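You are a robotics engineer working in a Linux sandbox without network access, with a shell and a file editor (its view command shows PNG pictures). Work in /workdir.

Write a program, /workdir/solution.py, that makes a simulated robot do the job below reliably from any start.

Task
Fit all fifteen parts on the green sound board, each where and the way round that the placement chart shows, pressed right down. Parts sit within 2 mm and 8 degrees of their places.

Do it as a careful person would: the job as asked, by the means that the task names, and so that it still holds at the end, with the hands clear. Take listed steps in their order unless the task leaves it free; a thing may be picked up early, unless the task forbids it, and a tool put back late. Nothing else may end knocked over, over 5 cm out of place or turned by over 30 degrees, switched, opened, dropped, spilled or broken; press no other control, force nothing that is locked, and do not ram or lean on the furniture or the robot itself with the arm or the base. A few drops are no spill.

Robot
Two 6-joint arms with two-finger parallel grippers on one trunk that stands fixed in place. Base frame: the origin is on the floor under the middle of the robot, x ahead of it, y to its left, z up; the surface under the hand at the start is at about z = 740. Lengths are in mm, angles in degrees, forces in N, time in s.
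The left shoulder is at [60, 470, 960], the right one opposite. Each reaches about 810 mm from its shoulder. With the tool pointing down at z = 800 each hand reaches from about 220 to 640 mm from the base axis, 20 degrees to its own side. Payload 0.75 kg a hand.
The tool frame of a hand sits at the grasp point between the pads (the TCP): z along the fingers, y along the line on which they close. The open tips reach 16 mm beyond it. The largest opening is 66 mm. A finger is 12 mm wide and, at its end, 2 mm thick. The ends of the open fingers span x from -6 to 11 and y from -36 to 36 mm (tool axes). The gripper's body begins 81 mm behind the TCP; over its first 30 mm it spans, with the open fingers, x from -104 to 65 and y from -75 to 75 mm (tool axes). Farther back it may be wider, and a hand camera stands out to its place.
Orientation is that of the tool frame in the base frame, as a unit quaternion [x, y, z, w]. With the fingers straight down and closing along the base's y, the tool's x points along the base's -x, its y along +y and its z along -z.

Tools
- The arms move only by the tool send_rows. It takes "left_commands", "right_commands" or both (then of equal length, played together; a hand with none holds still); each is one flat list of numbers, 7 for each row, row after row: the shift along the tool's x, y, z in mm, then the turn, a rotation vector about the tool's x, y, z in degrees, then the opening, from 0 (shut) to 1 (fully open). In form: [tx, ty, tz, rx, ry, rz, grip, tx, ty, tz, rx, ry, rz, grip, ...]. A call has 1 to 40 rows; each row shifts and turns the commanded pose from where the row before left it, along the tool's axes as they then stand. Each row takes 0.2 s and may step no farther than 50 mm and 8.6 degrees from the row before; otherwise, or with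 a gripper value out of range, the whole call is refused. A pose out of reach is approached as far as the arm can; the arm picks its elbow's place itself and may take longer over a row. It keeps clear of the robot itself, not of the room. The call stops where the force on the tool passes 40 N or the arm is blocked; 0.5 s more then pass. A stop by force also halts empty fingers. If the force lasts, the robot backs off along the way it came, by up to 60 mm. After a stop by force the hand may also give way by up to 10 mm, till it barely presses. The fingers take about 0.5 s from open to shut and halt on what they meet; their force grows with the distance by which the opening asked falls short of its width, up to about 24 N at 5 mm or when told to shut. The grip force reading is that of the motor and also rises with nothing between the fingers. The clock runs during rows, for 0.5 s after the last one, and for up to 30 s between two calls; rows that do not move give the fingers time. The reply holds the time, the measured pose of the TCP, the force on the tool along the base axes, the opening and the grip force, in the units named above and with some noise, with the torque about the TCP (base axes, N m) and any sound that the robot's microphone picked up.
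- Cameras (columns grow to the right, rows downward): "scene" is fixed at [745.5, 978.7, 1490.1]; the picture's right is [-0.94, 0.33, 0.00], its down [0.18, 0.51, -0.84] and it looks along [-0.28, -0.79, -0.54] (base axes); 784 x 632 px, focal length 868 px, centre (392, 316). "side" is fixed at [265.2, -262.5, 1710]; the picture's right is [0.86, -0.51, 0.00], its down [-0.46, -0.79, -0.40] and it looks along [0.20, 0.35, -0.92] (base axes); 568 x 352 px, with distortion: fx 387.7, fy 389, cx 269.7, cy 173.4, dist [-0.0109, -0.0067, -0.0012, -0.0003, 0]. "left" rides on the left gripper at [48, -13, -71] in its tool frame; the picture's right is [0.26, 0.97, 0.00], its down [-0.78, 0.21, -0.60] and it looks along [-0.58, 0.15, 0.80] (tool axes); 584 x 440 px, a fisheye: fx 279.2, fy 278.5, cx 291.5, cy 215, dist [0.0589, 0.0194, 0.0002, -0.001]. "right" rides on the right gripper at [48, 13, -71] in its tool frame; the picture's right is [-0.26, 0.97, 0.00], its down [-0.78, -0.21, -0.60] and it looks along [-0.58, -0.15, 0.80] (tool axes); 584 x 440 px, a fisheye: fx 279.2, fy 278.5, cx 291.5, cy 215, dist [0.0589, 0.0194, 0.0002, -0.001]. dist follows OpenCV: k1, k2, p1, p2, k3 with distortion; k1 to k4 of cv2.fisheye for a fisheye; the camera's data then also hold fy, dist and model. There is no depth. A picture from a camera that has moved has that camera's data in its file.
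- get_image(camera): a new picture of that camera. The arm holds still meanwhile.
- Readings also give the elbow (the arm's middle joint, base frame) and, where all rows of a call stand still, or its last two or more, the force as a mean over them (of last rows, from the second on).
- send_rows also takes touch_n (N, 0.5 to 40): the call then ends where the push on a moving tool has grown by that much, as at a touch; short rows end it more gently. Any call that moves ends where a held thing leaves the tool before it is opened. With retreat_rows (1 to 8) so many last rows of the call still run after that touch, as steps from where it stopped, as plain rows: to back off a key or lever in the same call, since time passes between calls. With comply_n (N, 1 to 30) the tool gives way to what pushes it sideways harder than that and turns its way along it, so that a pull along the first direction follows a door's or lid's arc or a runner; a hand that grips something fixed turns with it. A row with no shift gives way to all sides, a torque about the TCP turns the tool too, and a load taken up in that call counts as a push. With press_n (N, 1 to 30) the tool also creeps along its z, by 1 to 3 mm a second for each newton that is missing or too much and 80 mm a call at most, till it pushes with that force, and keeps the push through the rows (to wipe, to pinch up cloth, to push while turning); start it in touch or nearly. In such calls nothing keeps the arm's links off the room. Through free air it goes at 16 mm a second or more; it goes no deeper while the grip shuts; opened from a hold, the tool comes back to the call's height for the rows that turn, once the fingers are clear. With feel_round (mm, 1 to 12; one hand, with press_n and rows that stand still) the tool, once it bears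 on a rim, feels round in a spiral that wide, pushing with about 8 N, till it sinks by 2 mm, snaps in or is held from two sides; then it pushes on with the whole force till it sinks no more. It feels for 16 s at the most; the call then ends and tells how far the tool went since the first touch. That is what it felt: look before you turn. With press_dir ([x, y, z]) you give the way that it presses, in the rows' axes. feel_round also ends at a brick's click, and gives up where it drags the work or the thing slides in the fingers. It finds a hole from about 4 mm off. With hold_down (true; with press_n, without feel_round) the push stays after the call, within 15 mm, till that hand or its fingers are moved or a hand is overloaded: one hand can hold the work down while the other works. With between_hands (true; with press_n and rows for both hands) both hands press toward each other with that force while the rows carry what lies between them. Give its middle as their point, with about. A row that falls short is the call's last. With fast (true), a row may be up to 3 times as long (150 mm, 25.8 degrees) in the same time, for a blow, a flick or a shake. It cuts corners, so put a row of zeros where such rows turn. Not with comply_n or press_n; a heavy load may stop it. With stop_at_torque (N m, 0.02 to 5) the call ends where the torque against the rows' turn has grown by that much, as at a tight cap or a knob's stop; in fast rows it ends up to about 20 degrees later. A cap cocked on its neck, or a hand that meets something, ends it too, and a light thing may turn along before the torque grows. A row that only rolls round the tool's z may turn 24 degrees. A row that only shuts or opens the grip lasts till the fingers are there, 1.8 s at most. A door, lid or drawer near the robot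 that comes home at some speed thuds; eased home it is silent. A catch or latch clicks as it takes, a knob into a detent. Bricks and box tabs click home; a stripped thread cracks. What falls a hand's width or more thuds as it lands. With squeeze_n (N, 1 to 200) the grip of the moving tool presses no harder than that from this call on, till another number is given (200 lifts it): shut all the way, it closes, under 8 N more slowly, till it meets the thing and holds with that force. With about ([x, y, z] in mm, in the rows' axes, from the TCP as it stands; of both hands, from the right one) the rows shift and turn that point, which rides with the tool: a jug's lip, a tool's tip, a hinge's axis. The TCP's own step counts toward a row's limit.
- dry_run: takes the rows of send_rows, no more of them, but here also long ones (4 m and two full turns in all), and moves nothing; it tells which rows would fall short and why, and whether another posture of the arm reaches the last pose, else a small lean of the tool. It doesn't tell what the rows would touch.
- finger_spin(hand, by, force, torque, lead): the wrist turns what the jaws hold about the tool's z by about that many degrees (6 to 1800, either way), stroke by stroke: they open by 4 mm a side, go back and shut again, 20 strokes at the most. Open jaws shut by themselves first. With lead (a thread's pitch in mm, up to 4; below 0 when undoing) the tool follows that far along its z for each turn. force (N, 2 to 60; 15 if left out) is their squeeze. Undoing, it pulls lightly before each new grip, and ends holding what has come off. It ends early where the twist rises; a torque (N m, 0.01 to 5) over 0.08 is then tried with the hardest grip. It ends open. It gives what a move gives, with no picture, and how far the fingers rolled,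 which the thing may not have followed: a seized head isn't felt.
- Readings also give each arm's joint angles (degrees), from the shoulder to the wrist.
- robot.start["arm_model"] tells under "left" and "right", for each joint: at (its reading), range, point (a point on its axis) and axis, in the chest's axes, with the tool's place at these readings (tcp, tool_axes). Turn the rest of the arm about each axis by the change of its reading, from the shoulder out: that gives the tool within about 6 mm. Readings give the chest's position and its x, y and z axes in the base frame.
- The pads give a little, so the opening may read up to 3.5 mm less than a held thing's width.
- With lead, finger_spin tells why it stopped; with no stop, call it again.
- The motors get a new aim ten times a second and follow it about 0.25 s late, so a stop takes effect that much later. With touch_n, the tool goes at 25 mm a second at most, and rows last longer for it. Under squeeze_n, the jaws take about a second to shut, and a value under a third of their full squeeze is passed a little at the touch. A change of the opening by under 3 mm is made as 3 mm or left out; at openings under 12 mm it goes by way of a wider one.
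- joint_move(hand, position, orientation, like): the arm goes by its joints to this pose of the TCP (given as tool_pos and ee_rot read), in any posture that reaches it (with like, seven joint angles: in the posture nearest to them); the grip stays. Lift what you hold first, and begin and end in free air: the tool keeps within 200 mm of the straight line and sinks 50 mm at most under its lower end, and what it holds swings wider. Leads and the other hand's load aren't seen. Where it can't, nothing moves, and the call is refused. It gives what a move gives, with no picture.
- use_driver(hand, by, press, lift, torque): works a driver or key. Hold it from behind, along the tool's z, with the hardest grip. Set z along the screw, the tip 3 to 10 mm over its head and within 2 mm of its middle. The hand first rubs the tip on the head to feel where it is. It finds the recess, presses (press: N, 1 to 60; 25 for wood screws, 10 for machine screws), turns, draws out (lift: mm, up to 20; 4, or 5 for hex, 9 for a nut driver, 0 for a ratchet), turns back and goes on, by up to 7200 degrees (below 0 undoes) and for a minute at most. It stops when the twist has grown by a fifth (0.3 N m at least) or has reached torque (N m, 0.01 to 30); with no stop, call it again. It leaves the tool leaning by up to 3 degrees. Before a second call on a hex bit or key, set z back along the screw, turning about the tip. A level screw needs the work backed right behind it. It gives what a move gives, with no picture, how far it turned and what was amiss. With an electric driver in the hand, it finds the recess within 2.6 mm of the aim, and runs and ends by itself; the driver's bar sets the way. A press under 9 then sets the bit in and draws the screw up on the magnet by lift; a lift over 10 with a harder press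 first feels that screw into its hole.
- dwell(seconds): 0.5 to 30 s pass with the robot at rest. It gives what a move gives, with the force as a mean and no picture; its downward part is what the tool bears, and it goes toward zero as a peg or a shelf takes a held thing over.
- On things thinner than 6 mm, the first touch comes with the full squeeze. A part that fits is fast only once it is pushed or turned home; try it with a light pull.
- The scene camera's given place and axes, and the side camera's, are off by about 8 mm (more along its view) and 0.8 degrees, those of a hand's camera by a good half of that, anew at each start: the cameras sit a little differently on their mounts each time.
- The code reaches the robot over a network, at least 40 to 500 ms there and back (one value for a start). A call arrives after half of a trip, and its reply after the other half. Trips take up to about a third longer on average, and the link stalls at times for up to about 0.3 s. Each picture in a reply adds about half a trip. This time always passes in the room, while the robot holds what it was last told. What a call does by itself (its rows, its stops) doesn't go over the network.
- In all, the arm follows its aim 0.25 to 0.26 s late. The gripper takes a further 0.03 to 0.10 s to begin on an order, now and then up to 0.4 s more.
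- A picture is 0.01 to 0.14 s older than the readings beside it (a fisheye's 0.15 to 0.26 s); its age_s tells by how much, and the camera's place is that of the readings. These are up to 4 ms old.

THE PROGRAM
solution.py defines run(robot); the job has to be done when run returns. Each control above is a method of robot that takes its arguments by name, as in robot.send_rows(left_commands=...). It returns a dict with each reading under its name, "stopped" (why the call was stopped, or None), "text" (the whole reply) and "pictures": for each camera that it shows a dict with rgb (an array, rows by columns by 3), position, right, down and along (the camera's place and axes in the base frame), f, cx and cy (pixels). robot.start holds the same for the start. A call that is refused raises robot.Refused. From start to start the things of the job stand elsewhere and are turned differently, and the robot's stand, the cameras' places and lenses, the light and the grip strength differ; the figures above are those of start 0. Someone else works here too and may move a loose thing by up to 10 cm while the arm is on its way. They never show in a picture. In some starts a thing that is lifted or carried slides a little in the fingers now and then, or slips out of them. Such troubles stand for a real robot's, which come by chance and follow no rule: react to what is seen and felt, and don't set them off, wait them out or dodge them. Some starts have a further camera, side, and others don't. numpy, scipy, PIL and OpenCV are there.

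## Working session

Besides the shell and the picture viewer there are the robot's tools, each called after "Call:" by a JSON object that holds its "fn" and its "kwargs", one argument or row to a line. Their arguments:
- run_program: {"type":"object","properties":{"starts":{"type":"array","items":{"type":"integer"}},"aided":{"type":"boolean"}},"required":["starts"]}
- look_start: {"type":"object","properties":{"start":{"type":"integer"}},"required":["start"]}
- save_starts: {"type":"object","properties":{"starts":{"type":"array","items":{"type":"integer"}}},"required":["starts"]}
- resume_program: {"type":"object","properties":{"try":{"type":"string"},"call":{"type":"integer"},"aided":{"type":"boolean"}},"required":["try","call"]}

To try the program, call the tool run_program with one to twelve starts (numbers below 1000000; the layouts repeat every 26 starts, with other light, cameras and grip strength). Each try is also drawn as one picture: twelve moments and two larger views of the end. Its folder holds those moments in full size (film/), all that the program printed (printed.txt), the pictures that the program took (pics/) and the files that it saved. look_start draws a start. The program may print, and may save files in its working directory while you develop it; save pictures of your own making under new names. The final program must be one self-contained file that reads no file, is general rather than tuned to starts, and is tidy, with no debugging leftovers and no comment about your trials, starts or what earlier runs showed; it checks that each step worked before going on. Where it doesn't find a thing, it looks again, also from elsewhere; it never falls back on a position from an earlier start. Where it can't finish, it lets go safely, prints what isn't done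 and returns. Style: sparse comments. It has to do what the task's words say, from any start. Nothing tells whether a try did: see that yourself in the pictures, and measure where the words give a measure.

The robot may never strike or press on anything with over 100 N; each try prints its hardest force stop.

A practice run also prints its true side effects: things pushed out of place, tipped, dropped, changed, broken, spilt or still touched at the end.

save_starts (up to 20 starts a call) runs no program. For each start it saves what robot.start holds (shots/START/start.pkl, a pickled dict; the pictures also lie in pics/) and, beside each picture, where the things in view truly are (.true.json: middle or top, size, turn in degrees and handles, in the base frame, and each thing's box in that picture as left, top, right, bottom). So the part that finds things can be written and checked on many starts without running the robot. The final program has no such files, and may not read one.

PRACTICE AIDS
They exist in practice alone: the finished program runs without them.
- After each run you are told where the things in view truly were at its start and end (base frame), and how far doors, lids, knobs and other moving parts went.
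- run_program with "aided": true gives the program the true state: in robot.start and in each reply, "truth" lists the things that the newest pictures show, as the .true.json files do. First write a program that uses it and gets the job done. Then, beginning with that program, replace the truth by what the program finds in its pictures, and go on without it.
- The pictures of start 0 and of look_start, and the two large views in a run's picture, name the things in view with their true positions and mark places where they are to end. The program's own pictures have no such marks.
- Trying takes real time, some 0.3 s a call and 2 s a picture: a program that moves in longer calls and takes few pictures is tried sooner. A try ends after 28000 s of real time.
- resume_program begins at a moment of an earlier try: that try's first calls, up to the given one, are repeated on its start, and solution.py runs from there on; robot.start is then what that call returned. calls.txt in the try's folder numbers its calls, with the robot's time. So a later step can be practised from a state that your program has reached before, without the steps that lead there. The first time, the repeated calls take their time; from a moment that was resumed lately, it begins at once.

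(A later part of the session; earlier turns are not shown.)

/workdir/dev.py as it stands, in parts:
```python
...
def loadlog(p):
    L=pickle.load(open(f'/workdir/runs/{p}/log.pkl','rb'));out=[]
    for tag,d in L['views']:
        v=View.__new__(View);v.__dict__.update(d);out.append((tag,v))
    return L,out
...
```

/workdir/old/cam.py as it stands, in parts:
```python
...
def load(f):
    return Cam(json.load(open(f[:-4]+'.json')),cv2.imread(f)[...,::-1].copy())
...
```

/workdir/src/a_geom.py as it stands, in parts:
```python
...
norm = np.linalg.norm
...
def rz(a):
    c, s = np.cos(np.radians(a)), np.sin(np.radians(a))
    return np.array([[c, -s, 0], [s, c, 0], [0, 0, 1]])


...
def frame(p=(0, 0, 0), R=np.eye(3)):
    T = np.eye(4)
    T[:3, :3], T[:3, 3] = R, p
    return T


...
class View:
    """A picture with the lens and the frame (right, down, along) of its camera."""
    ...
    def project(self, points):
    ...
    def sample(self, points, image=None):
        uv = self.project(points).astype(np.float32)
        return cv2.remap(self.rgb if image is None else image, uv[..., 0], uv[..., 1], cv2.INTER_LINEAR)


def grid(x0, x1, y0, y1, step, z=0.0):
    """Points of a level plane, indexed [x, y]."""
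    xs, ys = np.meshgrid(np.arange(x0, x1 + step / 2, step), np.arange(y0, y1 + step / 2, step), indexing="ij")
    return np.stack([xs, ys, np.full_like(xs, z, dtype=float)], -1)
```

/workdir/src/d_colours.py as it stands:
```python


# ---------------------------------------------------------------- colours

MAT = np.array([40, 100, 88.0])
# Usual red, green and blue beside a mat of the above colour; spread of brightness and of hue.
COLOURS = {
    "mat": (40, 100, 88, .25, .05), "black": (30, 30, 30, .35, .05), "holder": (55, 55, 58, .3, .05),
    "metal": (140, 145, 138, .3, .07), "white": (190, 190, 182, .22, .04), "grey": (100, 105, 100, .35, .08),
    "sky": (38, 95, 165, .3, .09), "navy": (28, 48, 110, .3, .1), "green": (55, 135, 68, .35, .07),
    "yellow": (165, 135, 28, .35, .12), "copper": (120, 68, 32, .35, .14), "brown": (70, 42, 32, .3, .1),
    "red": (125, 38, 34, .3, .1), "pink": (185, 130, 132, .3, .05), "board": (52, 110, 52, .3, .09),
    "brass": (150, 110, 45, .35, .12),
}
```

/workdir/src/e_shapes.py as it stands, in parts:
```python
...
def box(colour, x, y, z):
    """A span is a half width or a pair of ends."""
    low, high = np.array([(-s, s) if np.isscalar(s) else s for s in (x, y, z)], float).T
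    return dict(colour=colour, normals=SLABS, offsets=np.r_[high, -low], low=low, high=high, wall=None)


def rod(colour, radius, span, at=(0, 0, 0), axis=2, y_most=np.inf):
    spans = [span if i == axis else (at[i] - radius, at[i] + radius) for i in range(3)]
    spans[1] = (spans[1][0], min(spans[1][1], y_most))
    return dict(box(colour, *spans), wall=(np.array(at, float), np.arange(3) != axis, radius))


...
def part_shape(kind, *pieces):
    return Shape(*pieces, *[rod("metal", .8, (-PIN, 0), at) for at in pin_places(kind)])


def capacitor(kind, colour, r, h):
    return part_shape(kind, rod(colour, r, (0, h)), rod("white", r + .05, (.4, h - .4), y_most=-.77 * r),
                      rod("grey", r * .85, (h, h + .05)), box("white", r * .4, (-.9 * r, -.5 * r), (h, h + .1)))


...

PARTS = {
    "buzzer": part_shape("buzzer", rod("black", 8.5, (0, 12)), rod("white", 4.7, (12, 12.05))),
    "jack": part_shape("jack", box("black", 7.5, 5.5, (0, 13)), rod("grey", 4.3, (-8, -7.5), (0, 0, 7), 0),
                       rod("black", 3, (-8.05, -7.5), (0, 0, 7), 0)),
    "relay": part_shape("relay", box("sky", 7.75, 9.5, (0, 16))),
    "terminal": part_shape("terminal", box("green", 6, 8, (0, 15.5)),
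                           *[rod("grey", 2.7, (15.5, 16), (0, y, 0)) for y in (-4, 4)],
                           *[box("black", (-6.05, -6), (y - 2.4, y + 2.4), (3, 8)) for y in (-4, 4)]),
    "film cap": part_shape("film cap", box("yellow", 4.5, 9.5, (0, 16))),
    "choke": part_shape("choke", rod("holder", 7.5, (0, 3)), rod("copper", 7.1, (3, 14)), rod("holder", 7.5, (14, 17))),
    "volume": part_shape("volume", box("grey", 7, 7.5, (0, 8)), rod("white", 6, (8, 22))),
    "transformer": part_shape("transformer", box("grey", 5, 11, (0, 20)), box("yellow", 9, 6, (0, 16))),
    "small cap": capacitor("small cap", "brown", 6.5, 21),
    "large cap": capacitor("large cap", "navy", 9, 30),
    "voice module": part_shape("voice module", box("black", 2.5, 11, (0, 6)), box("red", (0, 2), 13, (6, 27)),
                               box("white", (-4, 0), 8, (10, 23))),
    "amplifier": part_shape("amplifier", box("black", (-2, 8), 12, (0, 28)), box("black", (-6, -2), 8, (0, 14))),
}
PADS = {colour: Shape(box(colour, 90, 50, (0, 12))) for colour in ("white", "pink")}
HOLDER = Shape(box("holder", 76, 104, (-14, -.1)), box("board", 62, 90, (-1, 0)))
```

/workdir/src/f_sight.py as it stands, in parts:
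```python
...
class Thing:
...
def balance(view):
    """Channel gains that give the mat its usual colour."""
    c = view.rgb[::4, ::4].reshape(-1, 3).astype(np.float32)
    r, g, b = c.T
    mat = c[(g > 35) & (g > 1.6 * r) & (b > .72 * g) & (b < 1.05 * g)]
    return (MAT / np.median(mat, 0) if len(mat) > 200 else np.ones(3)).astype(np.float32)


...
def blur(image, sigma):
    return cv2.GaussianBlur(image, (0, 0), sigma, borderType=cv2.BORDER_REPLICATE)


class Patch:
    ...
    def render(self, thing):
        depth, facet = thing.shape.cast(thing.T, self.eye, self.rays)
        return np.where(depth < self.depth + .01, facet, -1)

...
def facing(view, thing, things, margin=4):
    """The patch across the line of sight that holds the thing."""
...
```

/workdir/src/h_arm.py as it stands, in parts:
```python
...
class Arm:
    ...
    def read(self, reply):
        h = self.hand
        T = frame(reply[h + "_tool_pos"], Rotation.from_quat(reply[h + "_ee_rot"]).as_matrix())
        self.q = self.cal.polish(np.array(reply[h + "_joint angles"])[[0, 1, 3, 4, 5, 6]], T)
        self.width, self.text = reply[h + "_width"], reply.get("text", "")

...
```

View /tmp/d_jac.png

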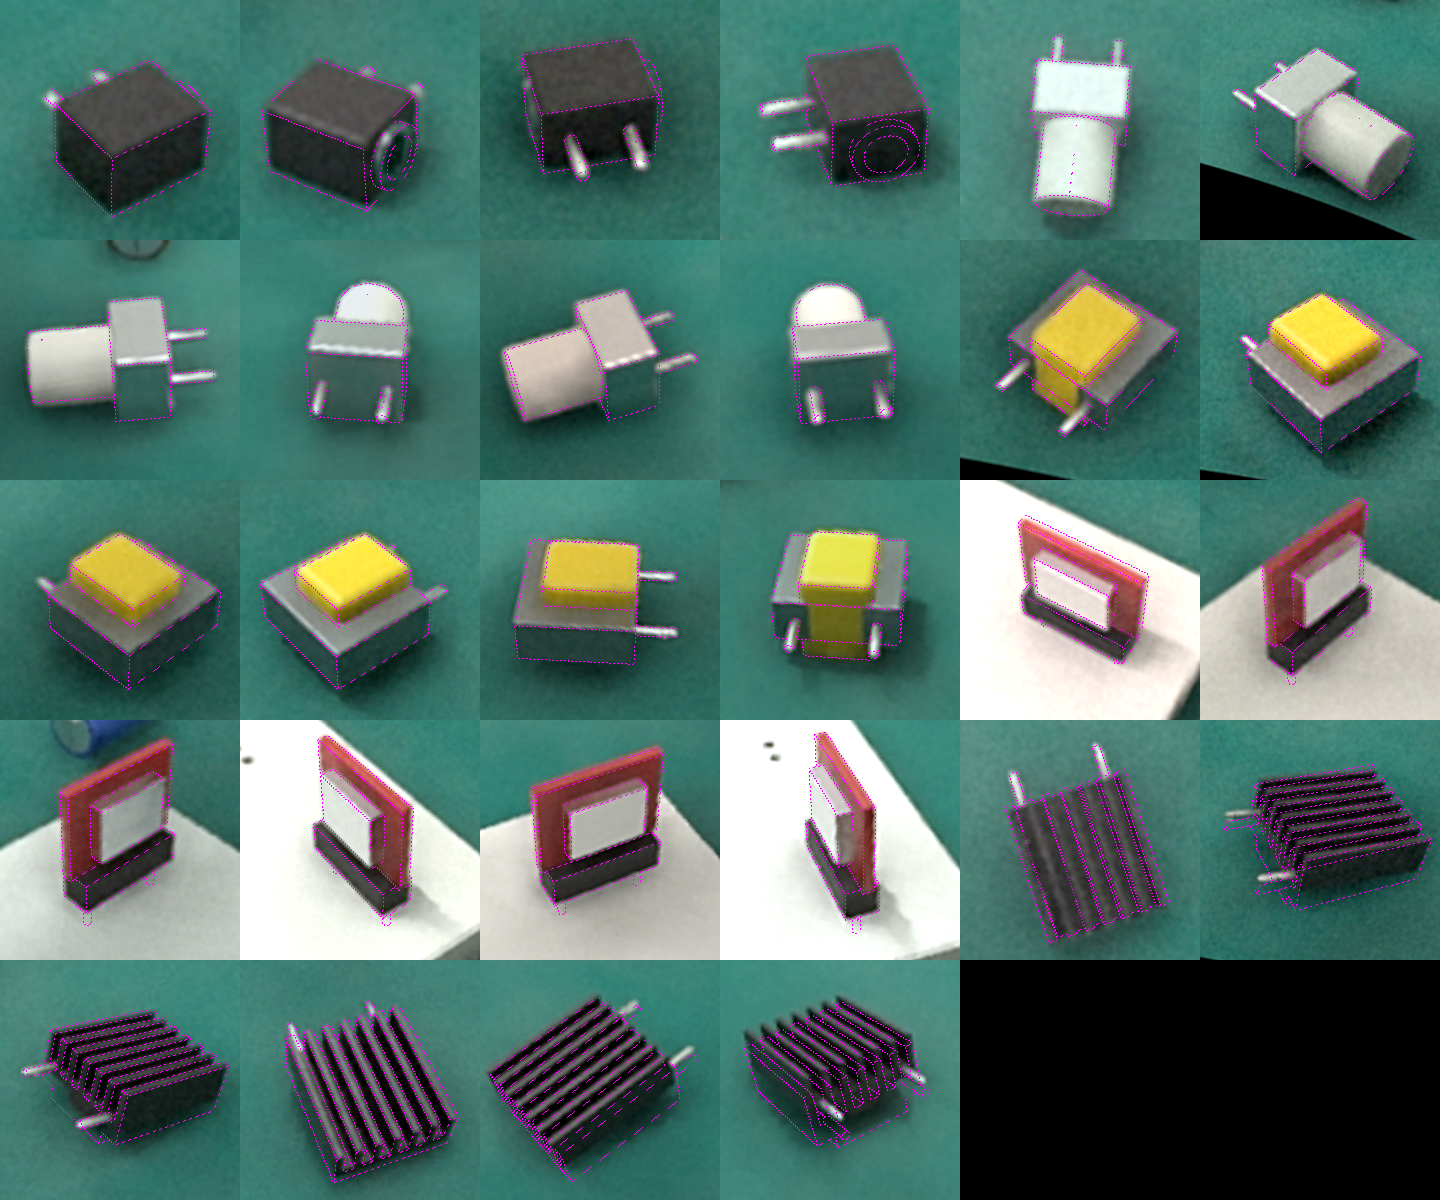

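```bash
cd /workdir && cat runs/018_start0/printed.txt | cut -c1-150; python - <<'E'
s=open('src/e_shapes.py').read()
a=s.index('PARTS = {');b=s.index('PADS = ')
s=s[:a]+'''PARTS = {
    "buzzer": part_shape("buzzer", rod("black", 8.5, (0, 12.3)), rod("white", 4.6, (12.3, 12.35))),
    "jack": part_shape("jack", box("black", 7.8, 5.4, (0, 12.9)), rod("shiny", 4.5, (-8.5, -7.8), (0, 0, 6.9), 0),
                       rod("black", 3, (-8.55, -7.8), (0, 0, 6.9), 0)),
    "relay": part_shape("relay", box("sky", 7.7, 9.45, (0, 16))),
    "terminal": part_shape("terminal", box("green", 6, 7.95, (0, 15.8)),
                           *[rod("grey", 2.8, (15.8, 16.1), (0, y, 0)) for y in (-4, 4)],
                           *[box("black", (-6.05, -6), (y - 2.4, y + 2.4), (3, 8)) for y in (-4, 4)]),
    "film cap": part_shape("film cap", box("yellow", 4.25, 9.5, (0, 16))),
    "choke": part_shape("choke", rod("holder", 7.5, (0, 3)), rod("copper", 6.7, (3, 14)), rod("holder", 7.5, (14, 17))),
    "volume": part_shape("volume", box("grey", 6.5, 7.45, (0, 8.8)), rod("white", 5.8, (8.8, 21.8))),
    "transformer": part_shape("transformer", box("grey", 4.1, 11, (0, 19.9)), box("yellow", 8.4, 6.1, (-.05, 15.6))),
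    "small cap": capacitor("small cap", "brown", 6.5, 20.8),
    "large cap": capacitor("large cap", "navy", 9, 29.7),
    "voice module": part_shape("voice module", box("black", 3.45, 11.9, (0, 7)), box("red", (-.2, 2.1), 12.9, (7, 26.9)),
                               box("white", (-3.2, -.2), 7.9, (10.5, 22.9))),
    "amplifier": part_shape("amplifier", box("black", (-2.8, 6.9), 12.2, (0, 27.8)), box("black", (-7, -2.8), 8, (0, 12))),
}
'''+s[b:]
s=s.replace('rod("metal", .8,','rod("metal", .72,').replace('y_most=-.77 * r','y_most=-.785 * r').replace('rod("grey", r * .85,','rod("grey", r * .755,')
open('src/e_shapes.py','w').write(s)
s=open('src/d_colours.py').read().replace('"brass": (150, 110, 45, .35, .12),','"brass": (150, 110, 45, .35, .12), "shiny": (60, 85, 80, .4, .12),')
open('src/d_colours.py','w').write(s)
E
cat > t_col.py <<'E'
exec(open('/workdir/dev.py').read())
data=pickle.load(open('boot.pkl','rb'));names=list(COLOURS);S={n:[] for n in names};by={}
def V(d):
    v=View.__new__(View);v.__dict__.update(d);return v
rng=np.random.default_rng(0)
def take(n,x,m=60):
    if len(x):S[n].append(x[rng.choice(len(x),min(m,len(x)),replace=False)])
for s,k,T,vs,f in data:
    th=Thing(k,PARTS[k],T)
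    if k=='jack':
        if s==13: continue
        if f=='left': th.T=T@frame(R=rz(180))
    for d in vs:
        p=facing(V(d),th,[],8);F=p.render(th);C=F//8
        for c in np.unique(C):
            m=blur((C==c).astype(np.float32),.8*p.area**-.5)>(.72 if names[c] in('metal','shiny') and c>=0 else .95);x=p.rgb[m&(p.rgb.sum(-1)>0)]
            if c<0: take('mat',x[(x[:,1]>x[:,0]*1.35)&(x[:,2]>x[:,1]*.7)])
            else: take(names[c],x);by.setdefault((names[c],k),[]).append(x)
for s in (4,9,13,22,2):
    L,W=loadlog(f'020_start{s}');b=L['board'][:3,3]
    for tag,v in W:
        if tag!='cal':continue
        g=balance(v)
        def samp(P):
            uv=v.project(P);ok=(uv[...,1]>5)&(uv[...,1]<130)&(uv[...,0]>60)&(uv[...,0]<520);return (v.sample(P)*g)[ok]
        take('board',samp(grid(-55,55,-85,85,2)+b),200);take('holder',samp(grid(66,72,-85,85,1)+b),10)
        x=samp(grid(-50,50,165,215,2)+b);take('pink',x[x[:,0]>x[:,1]*1.15],100)
        x=samp(grid(-50,50,-215,-165,2)+b);take('white',x[x[:,0]>110],30)
def stat(x):
    l=np.log(x+12);mu=np.median(l,0)
    for _ in range(3):
        u=np.exp(mu)-12;a=u/(u+12);a/=norm(a);d=l-mu;lit=d@a;off=d-lit[:,None]*a;mu=mu+np.median(off,0)+a*lit.mean()
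    return u.round(),(lit.std()/1.73).round(2),np.percentile(norm(off,axis=1),[50,90]).round(3)
for n in names:
    if S[n]: print(n,*stat(np.vstack(S[n])))
for k in by:
    if k[0] in('grey','white','black','holder') and sum(map(len,by[k])): print('  ',k,*stat(np.vstack(by[k])))
E
python t_col.py
```

```text
6 [-1.8 -1.9  3.2] [ 1.6  0.5 -3.7]
4 [0.2 0.2 2.4] [-6.8 -3.4  2.1]
3 [-0.8 -1.2  3.8] [ 2.7  0.7 -2.2]
2 [0.4 0.6 3.3] [0.1 0.2 2.3]
1 [ 0.3 -0.5  0.5] [-8.4 -4.5  2.7]
0 [0.4 0.2 0.7] [ 5.4  2.6 -2.7]
-1 [0.8 0.9 0.8] [ 3.8  2.7 -0.9]
-2 [ 0.3  0.8 -0.6] [-5.5 -3.5  5. ]
([562.0, -87.0, 770.0], -91.0, 2)
1 [-2.1 -3.7 -8.3] [ 0.3  0.5 -0.7] [-5.1 -2.2  4.6] [] 
2 [ -3.   -5.  -10.6] [ 0.2  0.  -1.4] [6.8 4.1 5.7] [] ([562.0, -88.0, 770.0], -90.0, 2)
3 [ -3.8  -5.9 -13.5] [ 0.2 -0.2 -1.8] [7.6 4.6 6.6] [] 
4 [ -4.7  -6.6 -16.1] [ 0.2 -0.4 -2.2] [-1.8 -0.9  7.4] [] ([562.0, -88.0, 768.0], -90.0, 1)
6 [ -6.3  -8.1 -20.8] [ 0.1 -0.4 -2.6] [2.1 2.4 8.7] [] 
8 [ -7.8  -9.7 -25.5] [-0.3 -0.5 -3.3] [5.7 4.  9.2] [] ([562.0, -88.0, 767.0], -90.0, 1)
10 [ -9.1 -11.2 -30.5] [-0.2 -0.7 -6.8] [ 4.5  3.7 10.5] ['heard: snap'] 
12 [-10.6 -12.6 -38.3] [-0.1 -0.8 -6.9] [ 4.4  2.6 16.2] [] ([562.0, -88.0, 764.0], -90.0, 1)
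14 [-12.1 -14.  -42.7] [-0.1 -0.8 -6.8] [ 2.2  2.2 20.1] [] 
16 [-13.6 -15.3 -46.9] [ 0.2 -0.7 -6.8] [-5.3 -4.3 21.3] [] ([562.0, -88.0, 764.0], -90.0, 1)
18 [-15.4 -16.8 -51.1] [ 0.1 -0.9 -6.8] [ 3.   1.7 24.7] [] 
20 [-17.1 -18.2 -55.3] [ 0.2 -0.8 -6.7] [-5.6 -2.7 25. ] [] ([562.0, -88.0, 764.0], -90.0, 2)
22 [-18.9 -19.6 -59.4] [ 0.2 -0.9 -6.7] [-3.8 -1.6 28.8] [] 
24 [-20.7 -21.  -63.6] [ 0.3 -0.8 -6.7] [-7.3 -4.7 31.4] [] ([562.0, -88.0, 764.0], -90.0, 2)
16 [-14.3 -12.6 -46.9] [ 0.5 -0.8 -7. ] [-8.9 -5.4 23.3] [] 
8 [ -8.4  -4.4 -30.1] [ 1.1 -0.5 -7.2] [-10.9  -8.2  18.3] [] ([562.0, -88.0, 764.0], -90.0, 2)
0 [ -3.4   3.2 -12.7] [ 1.  -0.3 -7.5] [-3.5 -4.7 10.2] [] 
([562.0, -88.0, 764.0], -90.0, 1)
mat [34. 86. 76.] 0.22 [0.06 0.16]
black [33. 34. 32.] 0.46 [0.06 0.18]
holder [57. 60. 59.] 0.41 [0.03 0.18]
metal [118. 131. 125.] 0.44 [0.06 0.22]
white [204. 207. 198.] 0.27 [0.04 0.09]
grey [50. 84. 74.] 0.49 [0.2  0.36]
sky [ 42.  92. 142.] 0.49 [0.17 0.38]
navy [23. 41. 78.] 0.31 [0.14 0.29]
green [ 52. 117.  67.] 0.48 [0.09 0.25]
yellow [159. 137.  35.] 0.44 [0.12 0.36]
copper [113.  57.  19.] 0.49 [0.15 0.34]
brown [51. 34. 26.] 0.35 [0.1  0.25]
red [111.  44.  40.] 0.32 [0.09 0.23]
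pink [241. 195. 198.] 0.07 [0.04 0.06]
board [ 64. 134.  88.] 0.27 [0.1  0.36]
shiny [39. 60. 54.] 0.3 [0.11 0.25]
   ('black', 'buzzer') [31. 35. 33.] 0.37 [0.07 0.15]
   ('white', 'buzzer') [242. 240. 229.] 0.12 [0.02 0.05]
   ('black', 'jack') [38. 39. 38.] 0.49 [0.05 0.16]
   ('grey', 'terminal') [44. 89. 67.] 0.5 [0.18 0.46]
   ('white', 'volume') [151. 154. 143.] 0.37 [0.04 0.1 ]
   ('grey', 'volume') [ 82. 101.  94.] 0.55 [0.14 0.41]
   ('grey', 'transformer') [43. 62. 57.] 0.46 [0.22 0.33]
   ('white', 'small cap') [228. 227. 219.] 0.15 [0.05 0.1 ]
   ('grey', 'small cap') [36. 65. 59.] 0.17 [0.1  0.32]
   ('black', 'voice module') [33. 31. 29.] 0.35 [0.04 0.08]
   ('white', 'voice module') [142. 137. 131.] 0.38 [0.04 0.24]
   ('white', 'large cap') [203. 208. 200.] 0.21 [0.03 0.07]
   ('grey', 'large cap') [53. 94. 87.] 0.47 [0.12 0.42]
   ('black', 'amplifier') [26. 27. 26.] 0.55 [0.06 0.26]
   ('holder', 'choke') [33. 33. 33.] 0.35 [0.04 0.13]
```

```bash
cd /workdir && ls && wc -l src/*.py && cat src/a_geom.py
```

```text
boot.pkl
build.py
cal.pkl
calx.pkl
dev.py
mont.py
old
pics
runs
shots
show_truth.py
solution.py
src
start0
t_boot.py
t_col.py
t_dims.py
x1.py
x2.py
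x3.py
x4.py
  195 src/a_geom.py
  124 src/b_board.py
   56 src/c_calib.py
   14 src/d_colours.py
  109 src/e_shapes.py
  131 src/f_sight.py
   98 src/h_arm.py
  727 total
"""Fit the fifteen parts on the green sound board."""
import copy
import functools
import itertools

import cv2
import numpy as np
from scipy.optimize import least_squares, nnls
from scipy.spatial.transform import Rotation

TABLE = 740.0
BOARD_TOP = 754.0
PIN = 7.0
WIDEST = 66.0
X, Y, Z = np.eye(3)
SIDE = {"left": -1, "right": 1}
norm = np.linalg.norm


def rx(a):
    c, s = np.cos(np.radians(a)), np.sin(np.radians(a))
    return np.array([[1, 0, 0], [0, c, -s], [0, s, c]])


def ry(a):
    c, s = np.cos(np.radians(a)), np.sin(np.radians(a))
    return np.array([[c, 0, s], [0, 1, 0], [-s, 0, c]])


def rz(a):
    c, s = np.cos(np.radians(a)), np.sin(np.radians(a))
    return np.array([[c, -s, 0], [s, c, 0], [0, 0, 1]])


def turn(vector):
    return cv2.Rodrigues(np.radians(np.asarray(vector, float)))[0]


def turn_of(R):
    return np.degrees(Rotation.from_matrix(R).as_rotvec())


def frame(p=(0, 0, 0), R=np.eye(3)):
    T = np.eye(4)
    T[:3, :3], T[:3, 3] = R, p
    return T


def inverse(T):
    return frame(-T[:3, :3].T @ T[:3, 3], T[:3, :3].T)


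def apply(T, points):
    return np.asarray(points, float) @ T[:3, :3].T + T[:3, 3]


def shifted(T, d):
    return frame(T[:3, 3] + d, T[:3, :3])


def nudged(T, x):
    """T shifted by x[:3] and turned about its own origin by x[3:], in the outer frame's axes."""
    return frame(T[:3, 3] + x[:3], turn(x[3:]) @ T[:3, :3])


def gap(A, B):
    return np.r_[A[:3, 3] - B[:3, 3], turn_of(A[:3, :3] @ B[:3, :3].T)]


def heading(v):
    return np.degrees(np.arctan2(v[1], v[0]))


def wrap(a):
    return (a + 180) % 360 - 180


def leaning(azimuth, lean, camera_up=False):
    """Tool axes that point down and lean toward the azimuth, the camera beneath or on top."""
    return rz(azimuth) @ ry(180 - lean) @ rz(180 * camera_up)


# ---------------------------------------------------------------- kinematics

UPPER_ARM = np.array([59.55, 0, 300])
FOREARM, HAND = 300.0, 199.7
LOW = np.array([-170, -100, 2, -150, 8, -174.0])
HIGH = np.array([170, 70, 150, 150, 120, 174.0])


def shoulder(hand):
    return np.array([60, -470 * SIDE[hand], 960.0])


def chain(hand, q):
    """Tool frame, and a point and the axis of each joint."""
    s = SIDE[hand]
    R1 = rz(s * q[0])
    R2 = R1 @ ry(q[1])
    R3 = R1 @ ry(q[1] + q[2])
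    R4 = R3 @ rz(s * q[3])
    R5 = R4 @ ry(q[4])
    base = shoulder(hand)
    elbow = base + R2 @ UPPER_ARM
    wrist = elbow + R3[:, 2] * FOREARM
    T = frame(wrist + R5[:, 2] * HAND, R5 @ rz(s * q[5]))
    points = np.array([base, base, elbow, wrist, wrist, wrist])
    axes = np.array([s * Z, R1[:, 1], R1[:, 1], s * R3[:, 2], R4[:, 1], s * R5[:, 2]])
    return T, points, axes


def fk(hand, q):
    return chain(hand, q)[0]


def ik(hand, T):
    """Joint angles with the elbow up and the wrist bent down; None when too far."""
    s = SIDE[hand]
    w = T[:3, 3] - T[:3, 2] * HAND - shoulder(hand)
    upper, offset = norm(UPPER_ARM), np.arctan2(UPPER_ARM[0], UPPER_ARM[2])
    c = (w @ w - upper ** 2 - FOREARM ** 2) / (2 * upper * FOREARM)
    if abs(c) > 1:
        return None
    bend = np.arccos(c)
    q2 = np.arctan2(np.hypot(w[0], w[1]), w[2]) - offset
    q2 -= np.arctan2(FOREARM * np.sin(bend), upper + FOREARM * np.cos(bend))
    q1, q2, q3 = heading(w), np.degrees(q2), np.degrees(bend + offset)
    M = (rz(q1) @ ry(q2 + q3)).T @ T[:3, :3]
    q5 = np.degrees(np.arccos(np.clip(M[2, 2], -1, 1)))
    return np.array([s * q1, q2, q3, s * heading(M[:, 2]), q5, s * heading([-M[2, 0], M[2, 1]])])


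def jacobian(hand, q):
    """Tool shift per radian of each joint, in metres."""
    T, points, axes = chain(hand, q)
    return np.cross(axes, T[:3, 3] - points).T / 1000


# ---------------------------------------------------------------- cameras

class View:
    """A picture with the lens and the frame (right, down, along) of its camera."""

    def __init__(self, d):
        u, _, v = np.linalg.svd(np.array([d["right"], d["down"], d["along"]], float).T)
        self.T = frame(d["position"], u @ v)
        self.f = np.array([d["f"], d.get("fy", d["f"])], float)
        self.c = np.array([d["cx"], d["cy"]], float)
        self.k = np.array(d.get("dist", [0] * 5), float)
        self.fisheye = d.get("model") == "fisheye"
        self.rgb = np.asarray(d["rgb"])
        self.free = np.ones(self.rgb.shape[:2], np.uint8)

    def at(self, T):
        other = copy.copy(self)
        other.T = T
        return other

    def project(self, points):
        c = (np.asarray(points, float) - self.T[:3, 3]) @ self.T[:3, :3]
        k = self.k
        if self.fisheye:
            r = np.hypot(c[..., 0], c[..., 1]) + 1e-9
            t = np.arctan2(r, c[..., 2])
            t2 = np.minimum(t * t, 2.5)
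            g = t * (1 + t2 * (k[0] + t2 * (k[1] + t2 * (k[2] + t2 * k[3])))) / r
        else:
            z = np.maximum(c[..., 2], 1e-3)
            r2 = np.minimum((c[..., 0] ** 2 + c[..., 1] ** 2) / z ** 2, 1.5)
            g = (1 + r2 * (k[0] + r2 * k[1])) / z
        return c[..., :2] * g[..., None] * self.f + self.c

    def rays(self, pixels):
        xy = (np.asarray(pixels, float) - self.c) / self.f
        r = norm(xy, axis=-1, keepdims=True) + 1e-9
        t, k = r, self.k
        for _ in range(8):
            t2 = t * t
            t = r / (1 + t2 * (k[0] + t2 * (k[1] + self.fisheye * t2 * (k[2] + t2 * k[3]))))
        t = t if self.fisheye else np.arctan(t)
        return np.concatenate([xy / r * np.sin(t), np.cos(t)], -1) @ self.T[:3, :3].T

    def on_level(self, pixels, z):
        d = self.rays(pixels)
        return self.T[:3, 3] + d * ((z - self.T[2, 3]) / d[..., 2:])

    def sample(self, points, image=None):
        uv = self.project(points).astype(np.float32)
        return cv2.remap(self.rgb if image is None else image, uv[..., 0], uv[..., 1], cv2.INTER_LINEAR)


def grid(x0, x1, y0, y1, step, z=0.0):
    """Points of a level plane, indexed [x, y]."""
    xs, ys = np.meshgrid(np.arange(x0, x1 + step / 2, step), np.arange(y0, y1 + step / 2, step), indexing="ij")
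    return np.stack([xs, ys, np.full_like(xs, z, dtype=float)], -1)
```

```bash
cd /workdir && cat src/b_board.py src/c_calib.py
```

```text
# ---------------------------------------------------------------- the board
# Board and part frames: x away from the robot, y to the left, z up; the origin is on the board's top.

SLOTS = {
    "U1": ("amplifier", 40, 71), "C1": ("large cap", 40, 37), "C2": ("large cap", 40, 3),
    "T1": ("transformer", 40, -32), "U2": ("voice module", 40, -68),
    "K1": ("relay", -4, 67), "L1": ("choke", -4, 33), "C3": ("small cap", -4, 0),
    "BZ1": ("buzzer", -4, -34), "C4": ("small cap", -4, -67),
    "J1": ("jack", -47, 69), "J2": ("terminal", -47, 34), "J3": ("terminal", -47, -2),
    "C5": ("film cap", -42, -35), "VR1": ("volume", -42, -68),
}
PITCH = {"amplifier": 18, "large cap": 10, "transformer": 14, "voice module": 18, "relay": 12, "choke": 8,
         "small cap": 6, "buzzer": 10, "jack": 8, "terminal": 8, "film cap": 15, "volume": 10}


def pin_places(kind):
    half = (X if kind == "jack" else Y) * PITCH[kind] / 2
    return np.array([-half, half])


HOLES = np.vstack([pin_places(kind) + [x, y, 0] for kind, x, y in SLOTS.values()])


def spot_board(view):
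    """Rough frame of the green board in its dark holder, and how well it matches."""
    step, n = 3, 81
    points = grid(180, 920, -620, 520, step, BOARD_TOP)
    r, g, b = view.sample(points, cv2.blur(view.rgb, (2, 2))).astype(np.float32).transpose(2, 0, 1)
    leafy, green = np.clip((g - b) / (g + 10), 0, .4), np.clip((g - r) / (g + 10), 0, .4)
    offsets = (np.indices((n, n)).transpose(1, 2, 0) - n // 2) * step
    best = (0, None)
    for yaw in range(-30, 31, 3):
        outside = (abs(offsets @ rz(yaw)[:2, :2]) - [62, 90]).max(-1)
        zones = [outside < 0, (outside >= 0) & (outside < 14), (outside >= 14) & (outside < 25)]
        inner, rim, around = [(m / m.sum()).astype(np.float32) for m in zones]
        score = cv2.matchTemplate(leafy, inner - (rim + around) / 2, cv2.TM_CCORR)
        score += cv2.matchTemplate(green, (inner + around) / 2 - rim, cv2.TM_CCORR)
        i, j = np.unravel_index(score.argmax(), score.shape)
        if score[i, j] > best[0]:
            best = (score[i, j], frame(points[i + n // 2, j + n // 2], rz(yaw)))
    return best


def hole_pattern(step):
    r = norm(grid(-2.1, 2.1, -2.1, 2.1, step), axis=-1)
    return (np.exp(-((r - 2) / .7) ** 2) - np.exp(-r ** 2)).astype(np.float32)


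def peak(score):
    """Place of the maximum from the middle of the map, in cells; None at the border."""
    i, j = np.unravel_index(score.argmax(), score.shape)
    if not (0 < i < score.shape[0] - 1 and 0 < j < score.shape[1] - 1):
        return None
    fine = [(a - c) / (2 * (a - 2 * b + c) - 1e-9) for a, b, c in (score[i - 1:i + 2, j], score[i, j - 1:j + 2])]
    return np.array([i, j]) + fine - (np.array(score.shape) - 1) / 2


def match_marks(view, marks, patterns, step, reach, least):
    """The marks whose pattern shows near its expected place, and their pixels."""
    red = view.rgb[..., 0].astype(np.float32)
    found, pixels = [], []
    for mark, pattern in zip(marks, patterns):
        half = (len(pattern) - 1) * step / 2 + step * round(reach / step)
        window = grid(-half, half, -half, half, step) + mark
        if not view.sample(window[::4, ::4], view.free).all():
            continue
        score = cv2.matchTemplate(view.sample(window, red), pattern, cv2.TM_CCOEFF_NORMED)
        offset = peak(score) if score.max() > least else None
        if offset is not None:
            found.append(mark)
            pixels.append(view.project(mark + np.r_[offset * step, 0]))
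    return np.reshape(found, (-1, 3)), np.reshape(pixels, (-1, 2))


def resect(view, points, pixels, spread, noise=.3):
    """Move the camera, by about spread (mm, degrees) at most, till the points fall on the pixels."""
    def misfit(x):
        d = (view.at(nudged(view.T, x)).project(points) - pixels) / noise
        d *= np.sqrt(np.log1p((d * d).sum(1) / 4) * 4 / ((d * d).sum(1) + 1e-9))[:, None]
        return np.r_[d.ravel(), x / np.repeat(spread, 3)]
    return view.at(nudged(view.T, least_squares(misfit, np.zeros(6), method="lm").x))


def find_holes(view):
    """From a camera frame that is centimetres off: the view put right, the holes seen and their pixels."""
    points = grid(-120, 120, -150, 150, .6)
    score = cv2.matchTemplate(view.sample(points, view.rgb[..., 0].astype(np.float32)), hole_pattern(.6),
                              cv2.TM_CCOEFF_NORMED)
    i, j = np.nonzero((score == cv2.dilate(score, np.ones((7, 7)))) & (score > .6))
    keep = np.argsort(-score[i, j])[:70]
    spots = points[i[keep] + 3, j[keep] + 3] + [.3, .3, 0]
    if len(spots) < 8:
        return None
    pixels, guesses = view.project(spots), []
    for yaw, scale in itertools.product(np.arange(-10, 10.1, 2), np.arange(.88, 1.13, .04)):
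        model = HOLES @ rz(yaw).T * scale
        d = (spots[:, None] - model[None]).reshape(-1, 3)
        votes = np.histogram2d(d[:, 0], d[:, 1], 120, [[-60, 60]] * 2)[0]
        votes = cv2.GaussianBlur(votes, (0, 0), 1.6)
        a, b = np.unravel_index(votes.argmax(), votes.shape)
        guesses.append((votes[a, b], model + [a - 59.5, b - 59.5, 0]))
    best = (0, None)
    for _, model in sorted(guesses, key=lambda g: -g[0])[:6]:
        d, trial = norm(model[:, None] - spots[None], axis=2), view
        for limit in (3, 2.5, 2.5, 2, 1.5, 1):
            near = d.min(1) < limit
            if near.sum() < 6:
                break
            trial = resect(view, HOLES[near], pixels[d.argmin(1)[near]], (30, 6), limit / 1.5)
            d = norm(HOLES[:, None] - trial.on_level(pixels, 0)[None], axis=2)
        count = (d.min(1) < .8).sum()
        if count > best[0]:
            best = (count, trial)
    if best[0] < 12:
        return None
    view = best[1]
    for _ in range(2):
        holes, pixels = match_marks(view, HOLES, [hole_pattern(.15)] * len(HOLES), .15, 1, .65)
        if len(holes) < 10:
            return None
        view = resect(view, holes, pixels, (30, 6))
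    return view, holes, pixels


# ---------------------------------------------------------------- where an arm truly is

def nominal_mount(hand):
    s = SIDE[hand]
    u, _, v = np.linalg.svd(np.array([[-s * .2562, .9666, 0], [-.7757, -s * .2056, -.5967],
                                      [-.5767, -s * .1528, .8025]]).T)
    return frame([48, 13 * s, -71], u @ v)


class Calibration:
    """Errors of an arm's base, joint zeros and camera mount, fitted to sightings of the board."""

    SPREAD = np.array([15, 15, 3, .5, .5, 3] + [.1, 1, 1, 3, 3, 3] + [4, 4, 4, .3, .3, .3])

    def __init__(self, hand):
        self.hand, self.sightings = hand, []
        self.set(np.zeros(18))

    def set(self, x):
        self.x, self.zeros = x, x[6:12]
        at = frame(shoulder(self.hand))
        self.base = nudged(at, x[:6]) @ inverse(at)
        self.mount = nudged(nominal_mount(self.hand), x[12:])

    def tool(self, q):
        return self.base @ fk(self.hand, q + self.zeros)

    def joints(self, T):
        q = ik(self.hand, inverse(self.base) @ T)
        if q is not None:
            return wrap(q - self.zeros)

    def polish(self, q0, T):
        """Joint angles near the coarse readings q0 that give the finer pose reading T."""
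        q = q0.copy()
        for _ in range(2):
            F, points, axes = chain(self.hand, q)
            J = np.vstack([np.radians(np.cross(axes, F[:3, 3] - points)).T / .1, axes.T / .05, np.eye(6) / .2])
            q = q + np.linalg.lstsq(J, np.r_[gap(T, F) / np.repeat([.1, .05], 3), (q0 - q) / .2], rcond=None)[0]
        return q

    def misses(self, board):
        return np.array([gap(self.tool(q) @ self.mount @ inverse(seen), board) for q, seen in self.sightings])

    def fit(self, board):
        def misfit(x):
            self.set(x)
            return np.r_[(self.misses(board) / np.repeat([.25, .07], 3)).ravel(), x / self.SPREAD]
        while True:
            self.set(least_squares(misfit, self.x, method="lm", x_scale=self.SPREAD, xtol=1e-4, ftol=1e-5).x)
            off = norm(self.misses(board) / np.repeat([1, .3], 3), axis=1)
            if off.max() < 1.5 or len(off) < 4:
                return
            self.sightings.pop(off.argmax())
```

```bash
cd /workdir && cat src/d_colours.py src/e_shapes.py
```

```text
# ---------------------------------------------------------------- colours

MAT = np.array([40, 100, 88.0])
# Usual red, green and blue beside a mat of the above colour; spread of brightness and of hue.
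COLOURS = {
    "mat": (40, 100, 88, .25, .05), "black": (30, 30, 30, .35, .05), "holder": (55, 55, 58, .3, .05),
    "metal": (140, 145, 138, .3, .07), "white": (190, 190, 182, .22, .04), "grey": (100, 105, 100, .35, .08),
    "sky": (38, 95, 165, .3, .09), "navy": (28, 48, 110, .3, .1), "green": (55, 135, 68, .35, .07),
    "yellow": (165, 135, 28, .35, .12), "copper": (120, 68, 32, .35, .14), "brown": (70, 42, 32, .3, .1),
    "red": (125, 38, 34, .3, .1), "pink": (185, 130, 132, .3, .05), "board": (52, 110, 52, .3, .09),
    "brass": (150, 110, 45, .35, .12), "shiny": (60, 85, 80, .4, .12),
}


# ---------------------------------------------------------------- shapes

SLABS = np.array([X, Y, Z, -X, -Y, -Z])


def box(colour, x, y, z):
    """A span is a half width or a pair of ends."""
    low, high = np.array([(-s, s) if np.isscalar(s) else s for s in (x, y, z)], float).T
    return dict(colour=colour, normals=SLABS, offsets=np.r_[high, -low], low=low, high=high, wall=None)


def rod(colour, radius, span, at=(0, 0, 0), axis=2, y_most=np.inf):
    spans = [span if i == axis else (at[i] - radius, at[i] + radius) for i in range(3)]
    spans[1] = (spans[1][0], min(spans[1][1], y_most))
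    return dict(box(colour, *spans), wall=(np.array(at, float), np.arange(3) != axis, radius))


class Shape:
    """A union of convex pieces."""

    def __init__(self, *pieces):
        self.pieces = pieces
        self.colours = np.array([list(COLOURS).index(p["colour"]) for p in pieces])
        self.low, self.high = np.min([p["low"] for p in pieces], 0), np.max([p["high"] for p in pieces], 0)
        self.middle, self.radius = (self.low + self.high) / 2, norm(self.high - self.low) / 2
        self.corners = np.array(list(itertools.product(*zip(self.low, self.high))))

    def cast(self, T, eye, rays):
        """For each ray: how far along it the shape is met, and the facet (colour * 8 + face, or -1)."""
        eye, d = apply(inverse(T), eye), (T[:3, :3].T @ rays.reshape(-1, 3).T).astype(np.float32)
        depth, facet = np.full(d.shape[1], np.inf, np.float32), np.full(d.shape[1], -1, np.int16)
        lengths = (d * d).sum(0)
        for colour, piece in zip(self.colours, self.pieces):
            to, size = (piece["low"] + piece["high"]) / 2 - eye, (piece["high"] - piece["low"]) / 2
            near = np.flatnonzero((to.astype(np.float32) @ d) ** 2 > lengths * float(to @ to - size @ size))
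            r = d[:, near]
            slope = piece["normals"].astype(np.float32) @ r + np.float32(1e-9)
            t = (piece["offsets"] - piece["normals"] @ eye).astype(np.float32)[:, None] / slope
            enter, leave = np.where(slope < 0, t, -np.inf), np.where(slope > 0, t, np.inf).min(0)
            if piece["wall"]:
                at, across, radius = piece["wall"]
                e, r = (eye - at)[across], r[across].astype(float)
                a, b = (r * r).sum(0) + 1e-12, e @ r
                root = np.sqrt(np.maximum(b * b - a * (e @ e - radius ** 2), 0))
                enter, leave = np.vstack([enter, (-b - root) / a]), np.minimum(leave, (root - b) / a)
            first = enter.max(0)
            hit = (first < leave) & (first > 0) & (first < depth[near])
            depth[near[hit]], facet[near[hit]] = first[hit], colour * 8 + enter[:, hit].argmax(0)
        return depth.reshape(rays.shape[:-1]), facet.reshape(rays.shape[:-1])

    def distance(self, points):
        """Roughly how far points lie outside the shape; negative inside."""
        least = np.full(points.shape[:-1], np.inf)
        for piece in self.pieces:
            d = (points @ piece["normals"].T - piece["offsets"]).max(-1)
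            if piece["wall"]:
                at, across, radius = piece["wall"]
                d = np.maximum(d, norm((points - at)[..., across], axis=-1) - radius)
            least = np.minimum(least, d)
        return least


def part_shape(kind, *pieces):
    return Shape(*pieces, *[rod("metal", .72, (-PIN, 0), at) for at in pin_places(kind)])


def capacitor(kind, colour, r, h):
    return part_shape(kind, rod(colour, r, (0, h)), rod("white", r + .05, (.4, h - .4), y_most=-.785 * r),
                      rod("grey", r * .755, (h, h + .05)), box("white", r * .4, (-.9 * r, -.5 * r), (h, h + .1)))


def finger(side, width):
    """One tapered finger in the tool frame."""
    normals = np.array([[1, 0, .3], [-1, 0, .42], [0, side, .45], [0, -side, -.07], Z, -Z])
    through = np.array([[7.5, 0, 16], [-3.5, 0, 16], [0, side * (width / 2 + 1.5), 16],
                        [0, side * width / 2, 16], [0, 0, 16], [0, 0, -42]])
    normals /= norm(normals, axis=1, keepdims=True)
    y = sorted([side * width / 2, side * (width / 2 + 28)])
    tip = dict(box("black", 30, y, (-42, 16)), normals=normals, offsets=(normals * through).sum(1))
    return [tip, box("black", (-31, 29), sorted([side * (width / 2 + 5), side * (width / 2 + 28)]), (-76, -38))]


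def gripper(width):
    return Shape(*finger(1, width), *finger(-1, width), box("black", 21, 77, (-102, -74)),
                 box("black", (-41, 31), 22, (-200, -84)), box("black", (-116, -40), 24, (-143, -94)))


PARTS = {
    "buzzer": part_shape("buzzer", rod("black", 8.5, (0, 12.3)), rod("white", 4.6, (12.3, 12.35))),
    "jack": part_shape("jack", box("black", 7.8, 5.4, (0, 12.9)), rod("shiny", 4.5, (-8.5, -7.8), (0, 0, 6.9), 0),
                       rod("black", 3, (-8.55, -7.8), (0, 0, 6.9), 0)),
    "relay": part_shape("relay", box("sky", 7.7, 9.45, (0, 16))),
    "terminal": part_shape("terminal", box("green", 6, 7.95, (0, 15.8)),
                           *[rod("grey", 2.8, (15.8, 16.1), (0, y, 0)) for y in (-4, 4)],
                           *[box("black", (-6.05, -6), (y - 2.4, y + 2.4), (3, 8)) for y in (-4, 4)]),
    "film cap": part_shape("film cap", box("yellow", 4.25, 9.5, (0, 16))),
    "choke": part_shape("choke", rod("holder", 7.5, (0, 3)), rod("copper", 6.7, (3, 14)), rod("holder", 7.5, (14, 17))),
    "volume": part_shape("volume", box("grey", 6.5, 7.45, (0, 8.8)), rod("white", 5.8, (8.8, 21.8))),
    "transformer": part_shape("transformer", box("grey", 4.1, 11, (0, 19.9)), box("yellow", 8.4, 6.1, (-.05, 15.6))),
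    "small cap": capacitor("small cap", "brown", 6.5, 20.8),
    "large cap": capacitor("large cap", "navy", 9, 29.7),
    "voice module": part_shape("voice module", box("black", 3.45, 11.9, (0, 7)), box("red", (-.2, 2.1), 12.9, (7, 26.9)),
                               box("white", (-3.2, -.2), 7.9, (10.5, 22.9))),
    "amplifier": part_shape("amplifier", box("black", (-2.8, 6.9), 12.2, (0, 27.8)), box("black", (-7, -2.8), 8, (0, 12))),
}
PADS = {colour: Shape(box(colour, 90, 50, (0, 12))) for colour in ("white", "pink")}
HOLDER = Shape(box("holder", 76, 104, (-14, -.1)), box("board", 62, 90, (-1, 0)))
```

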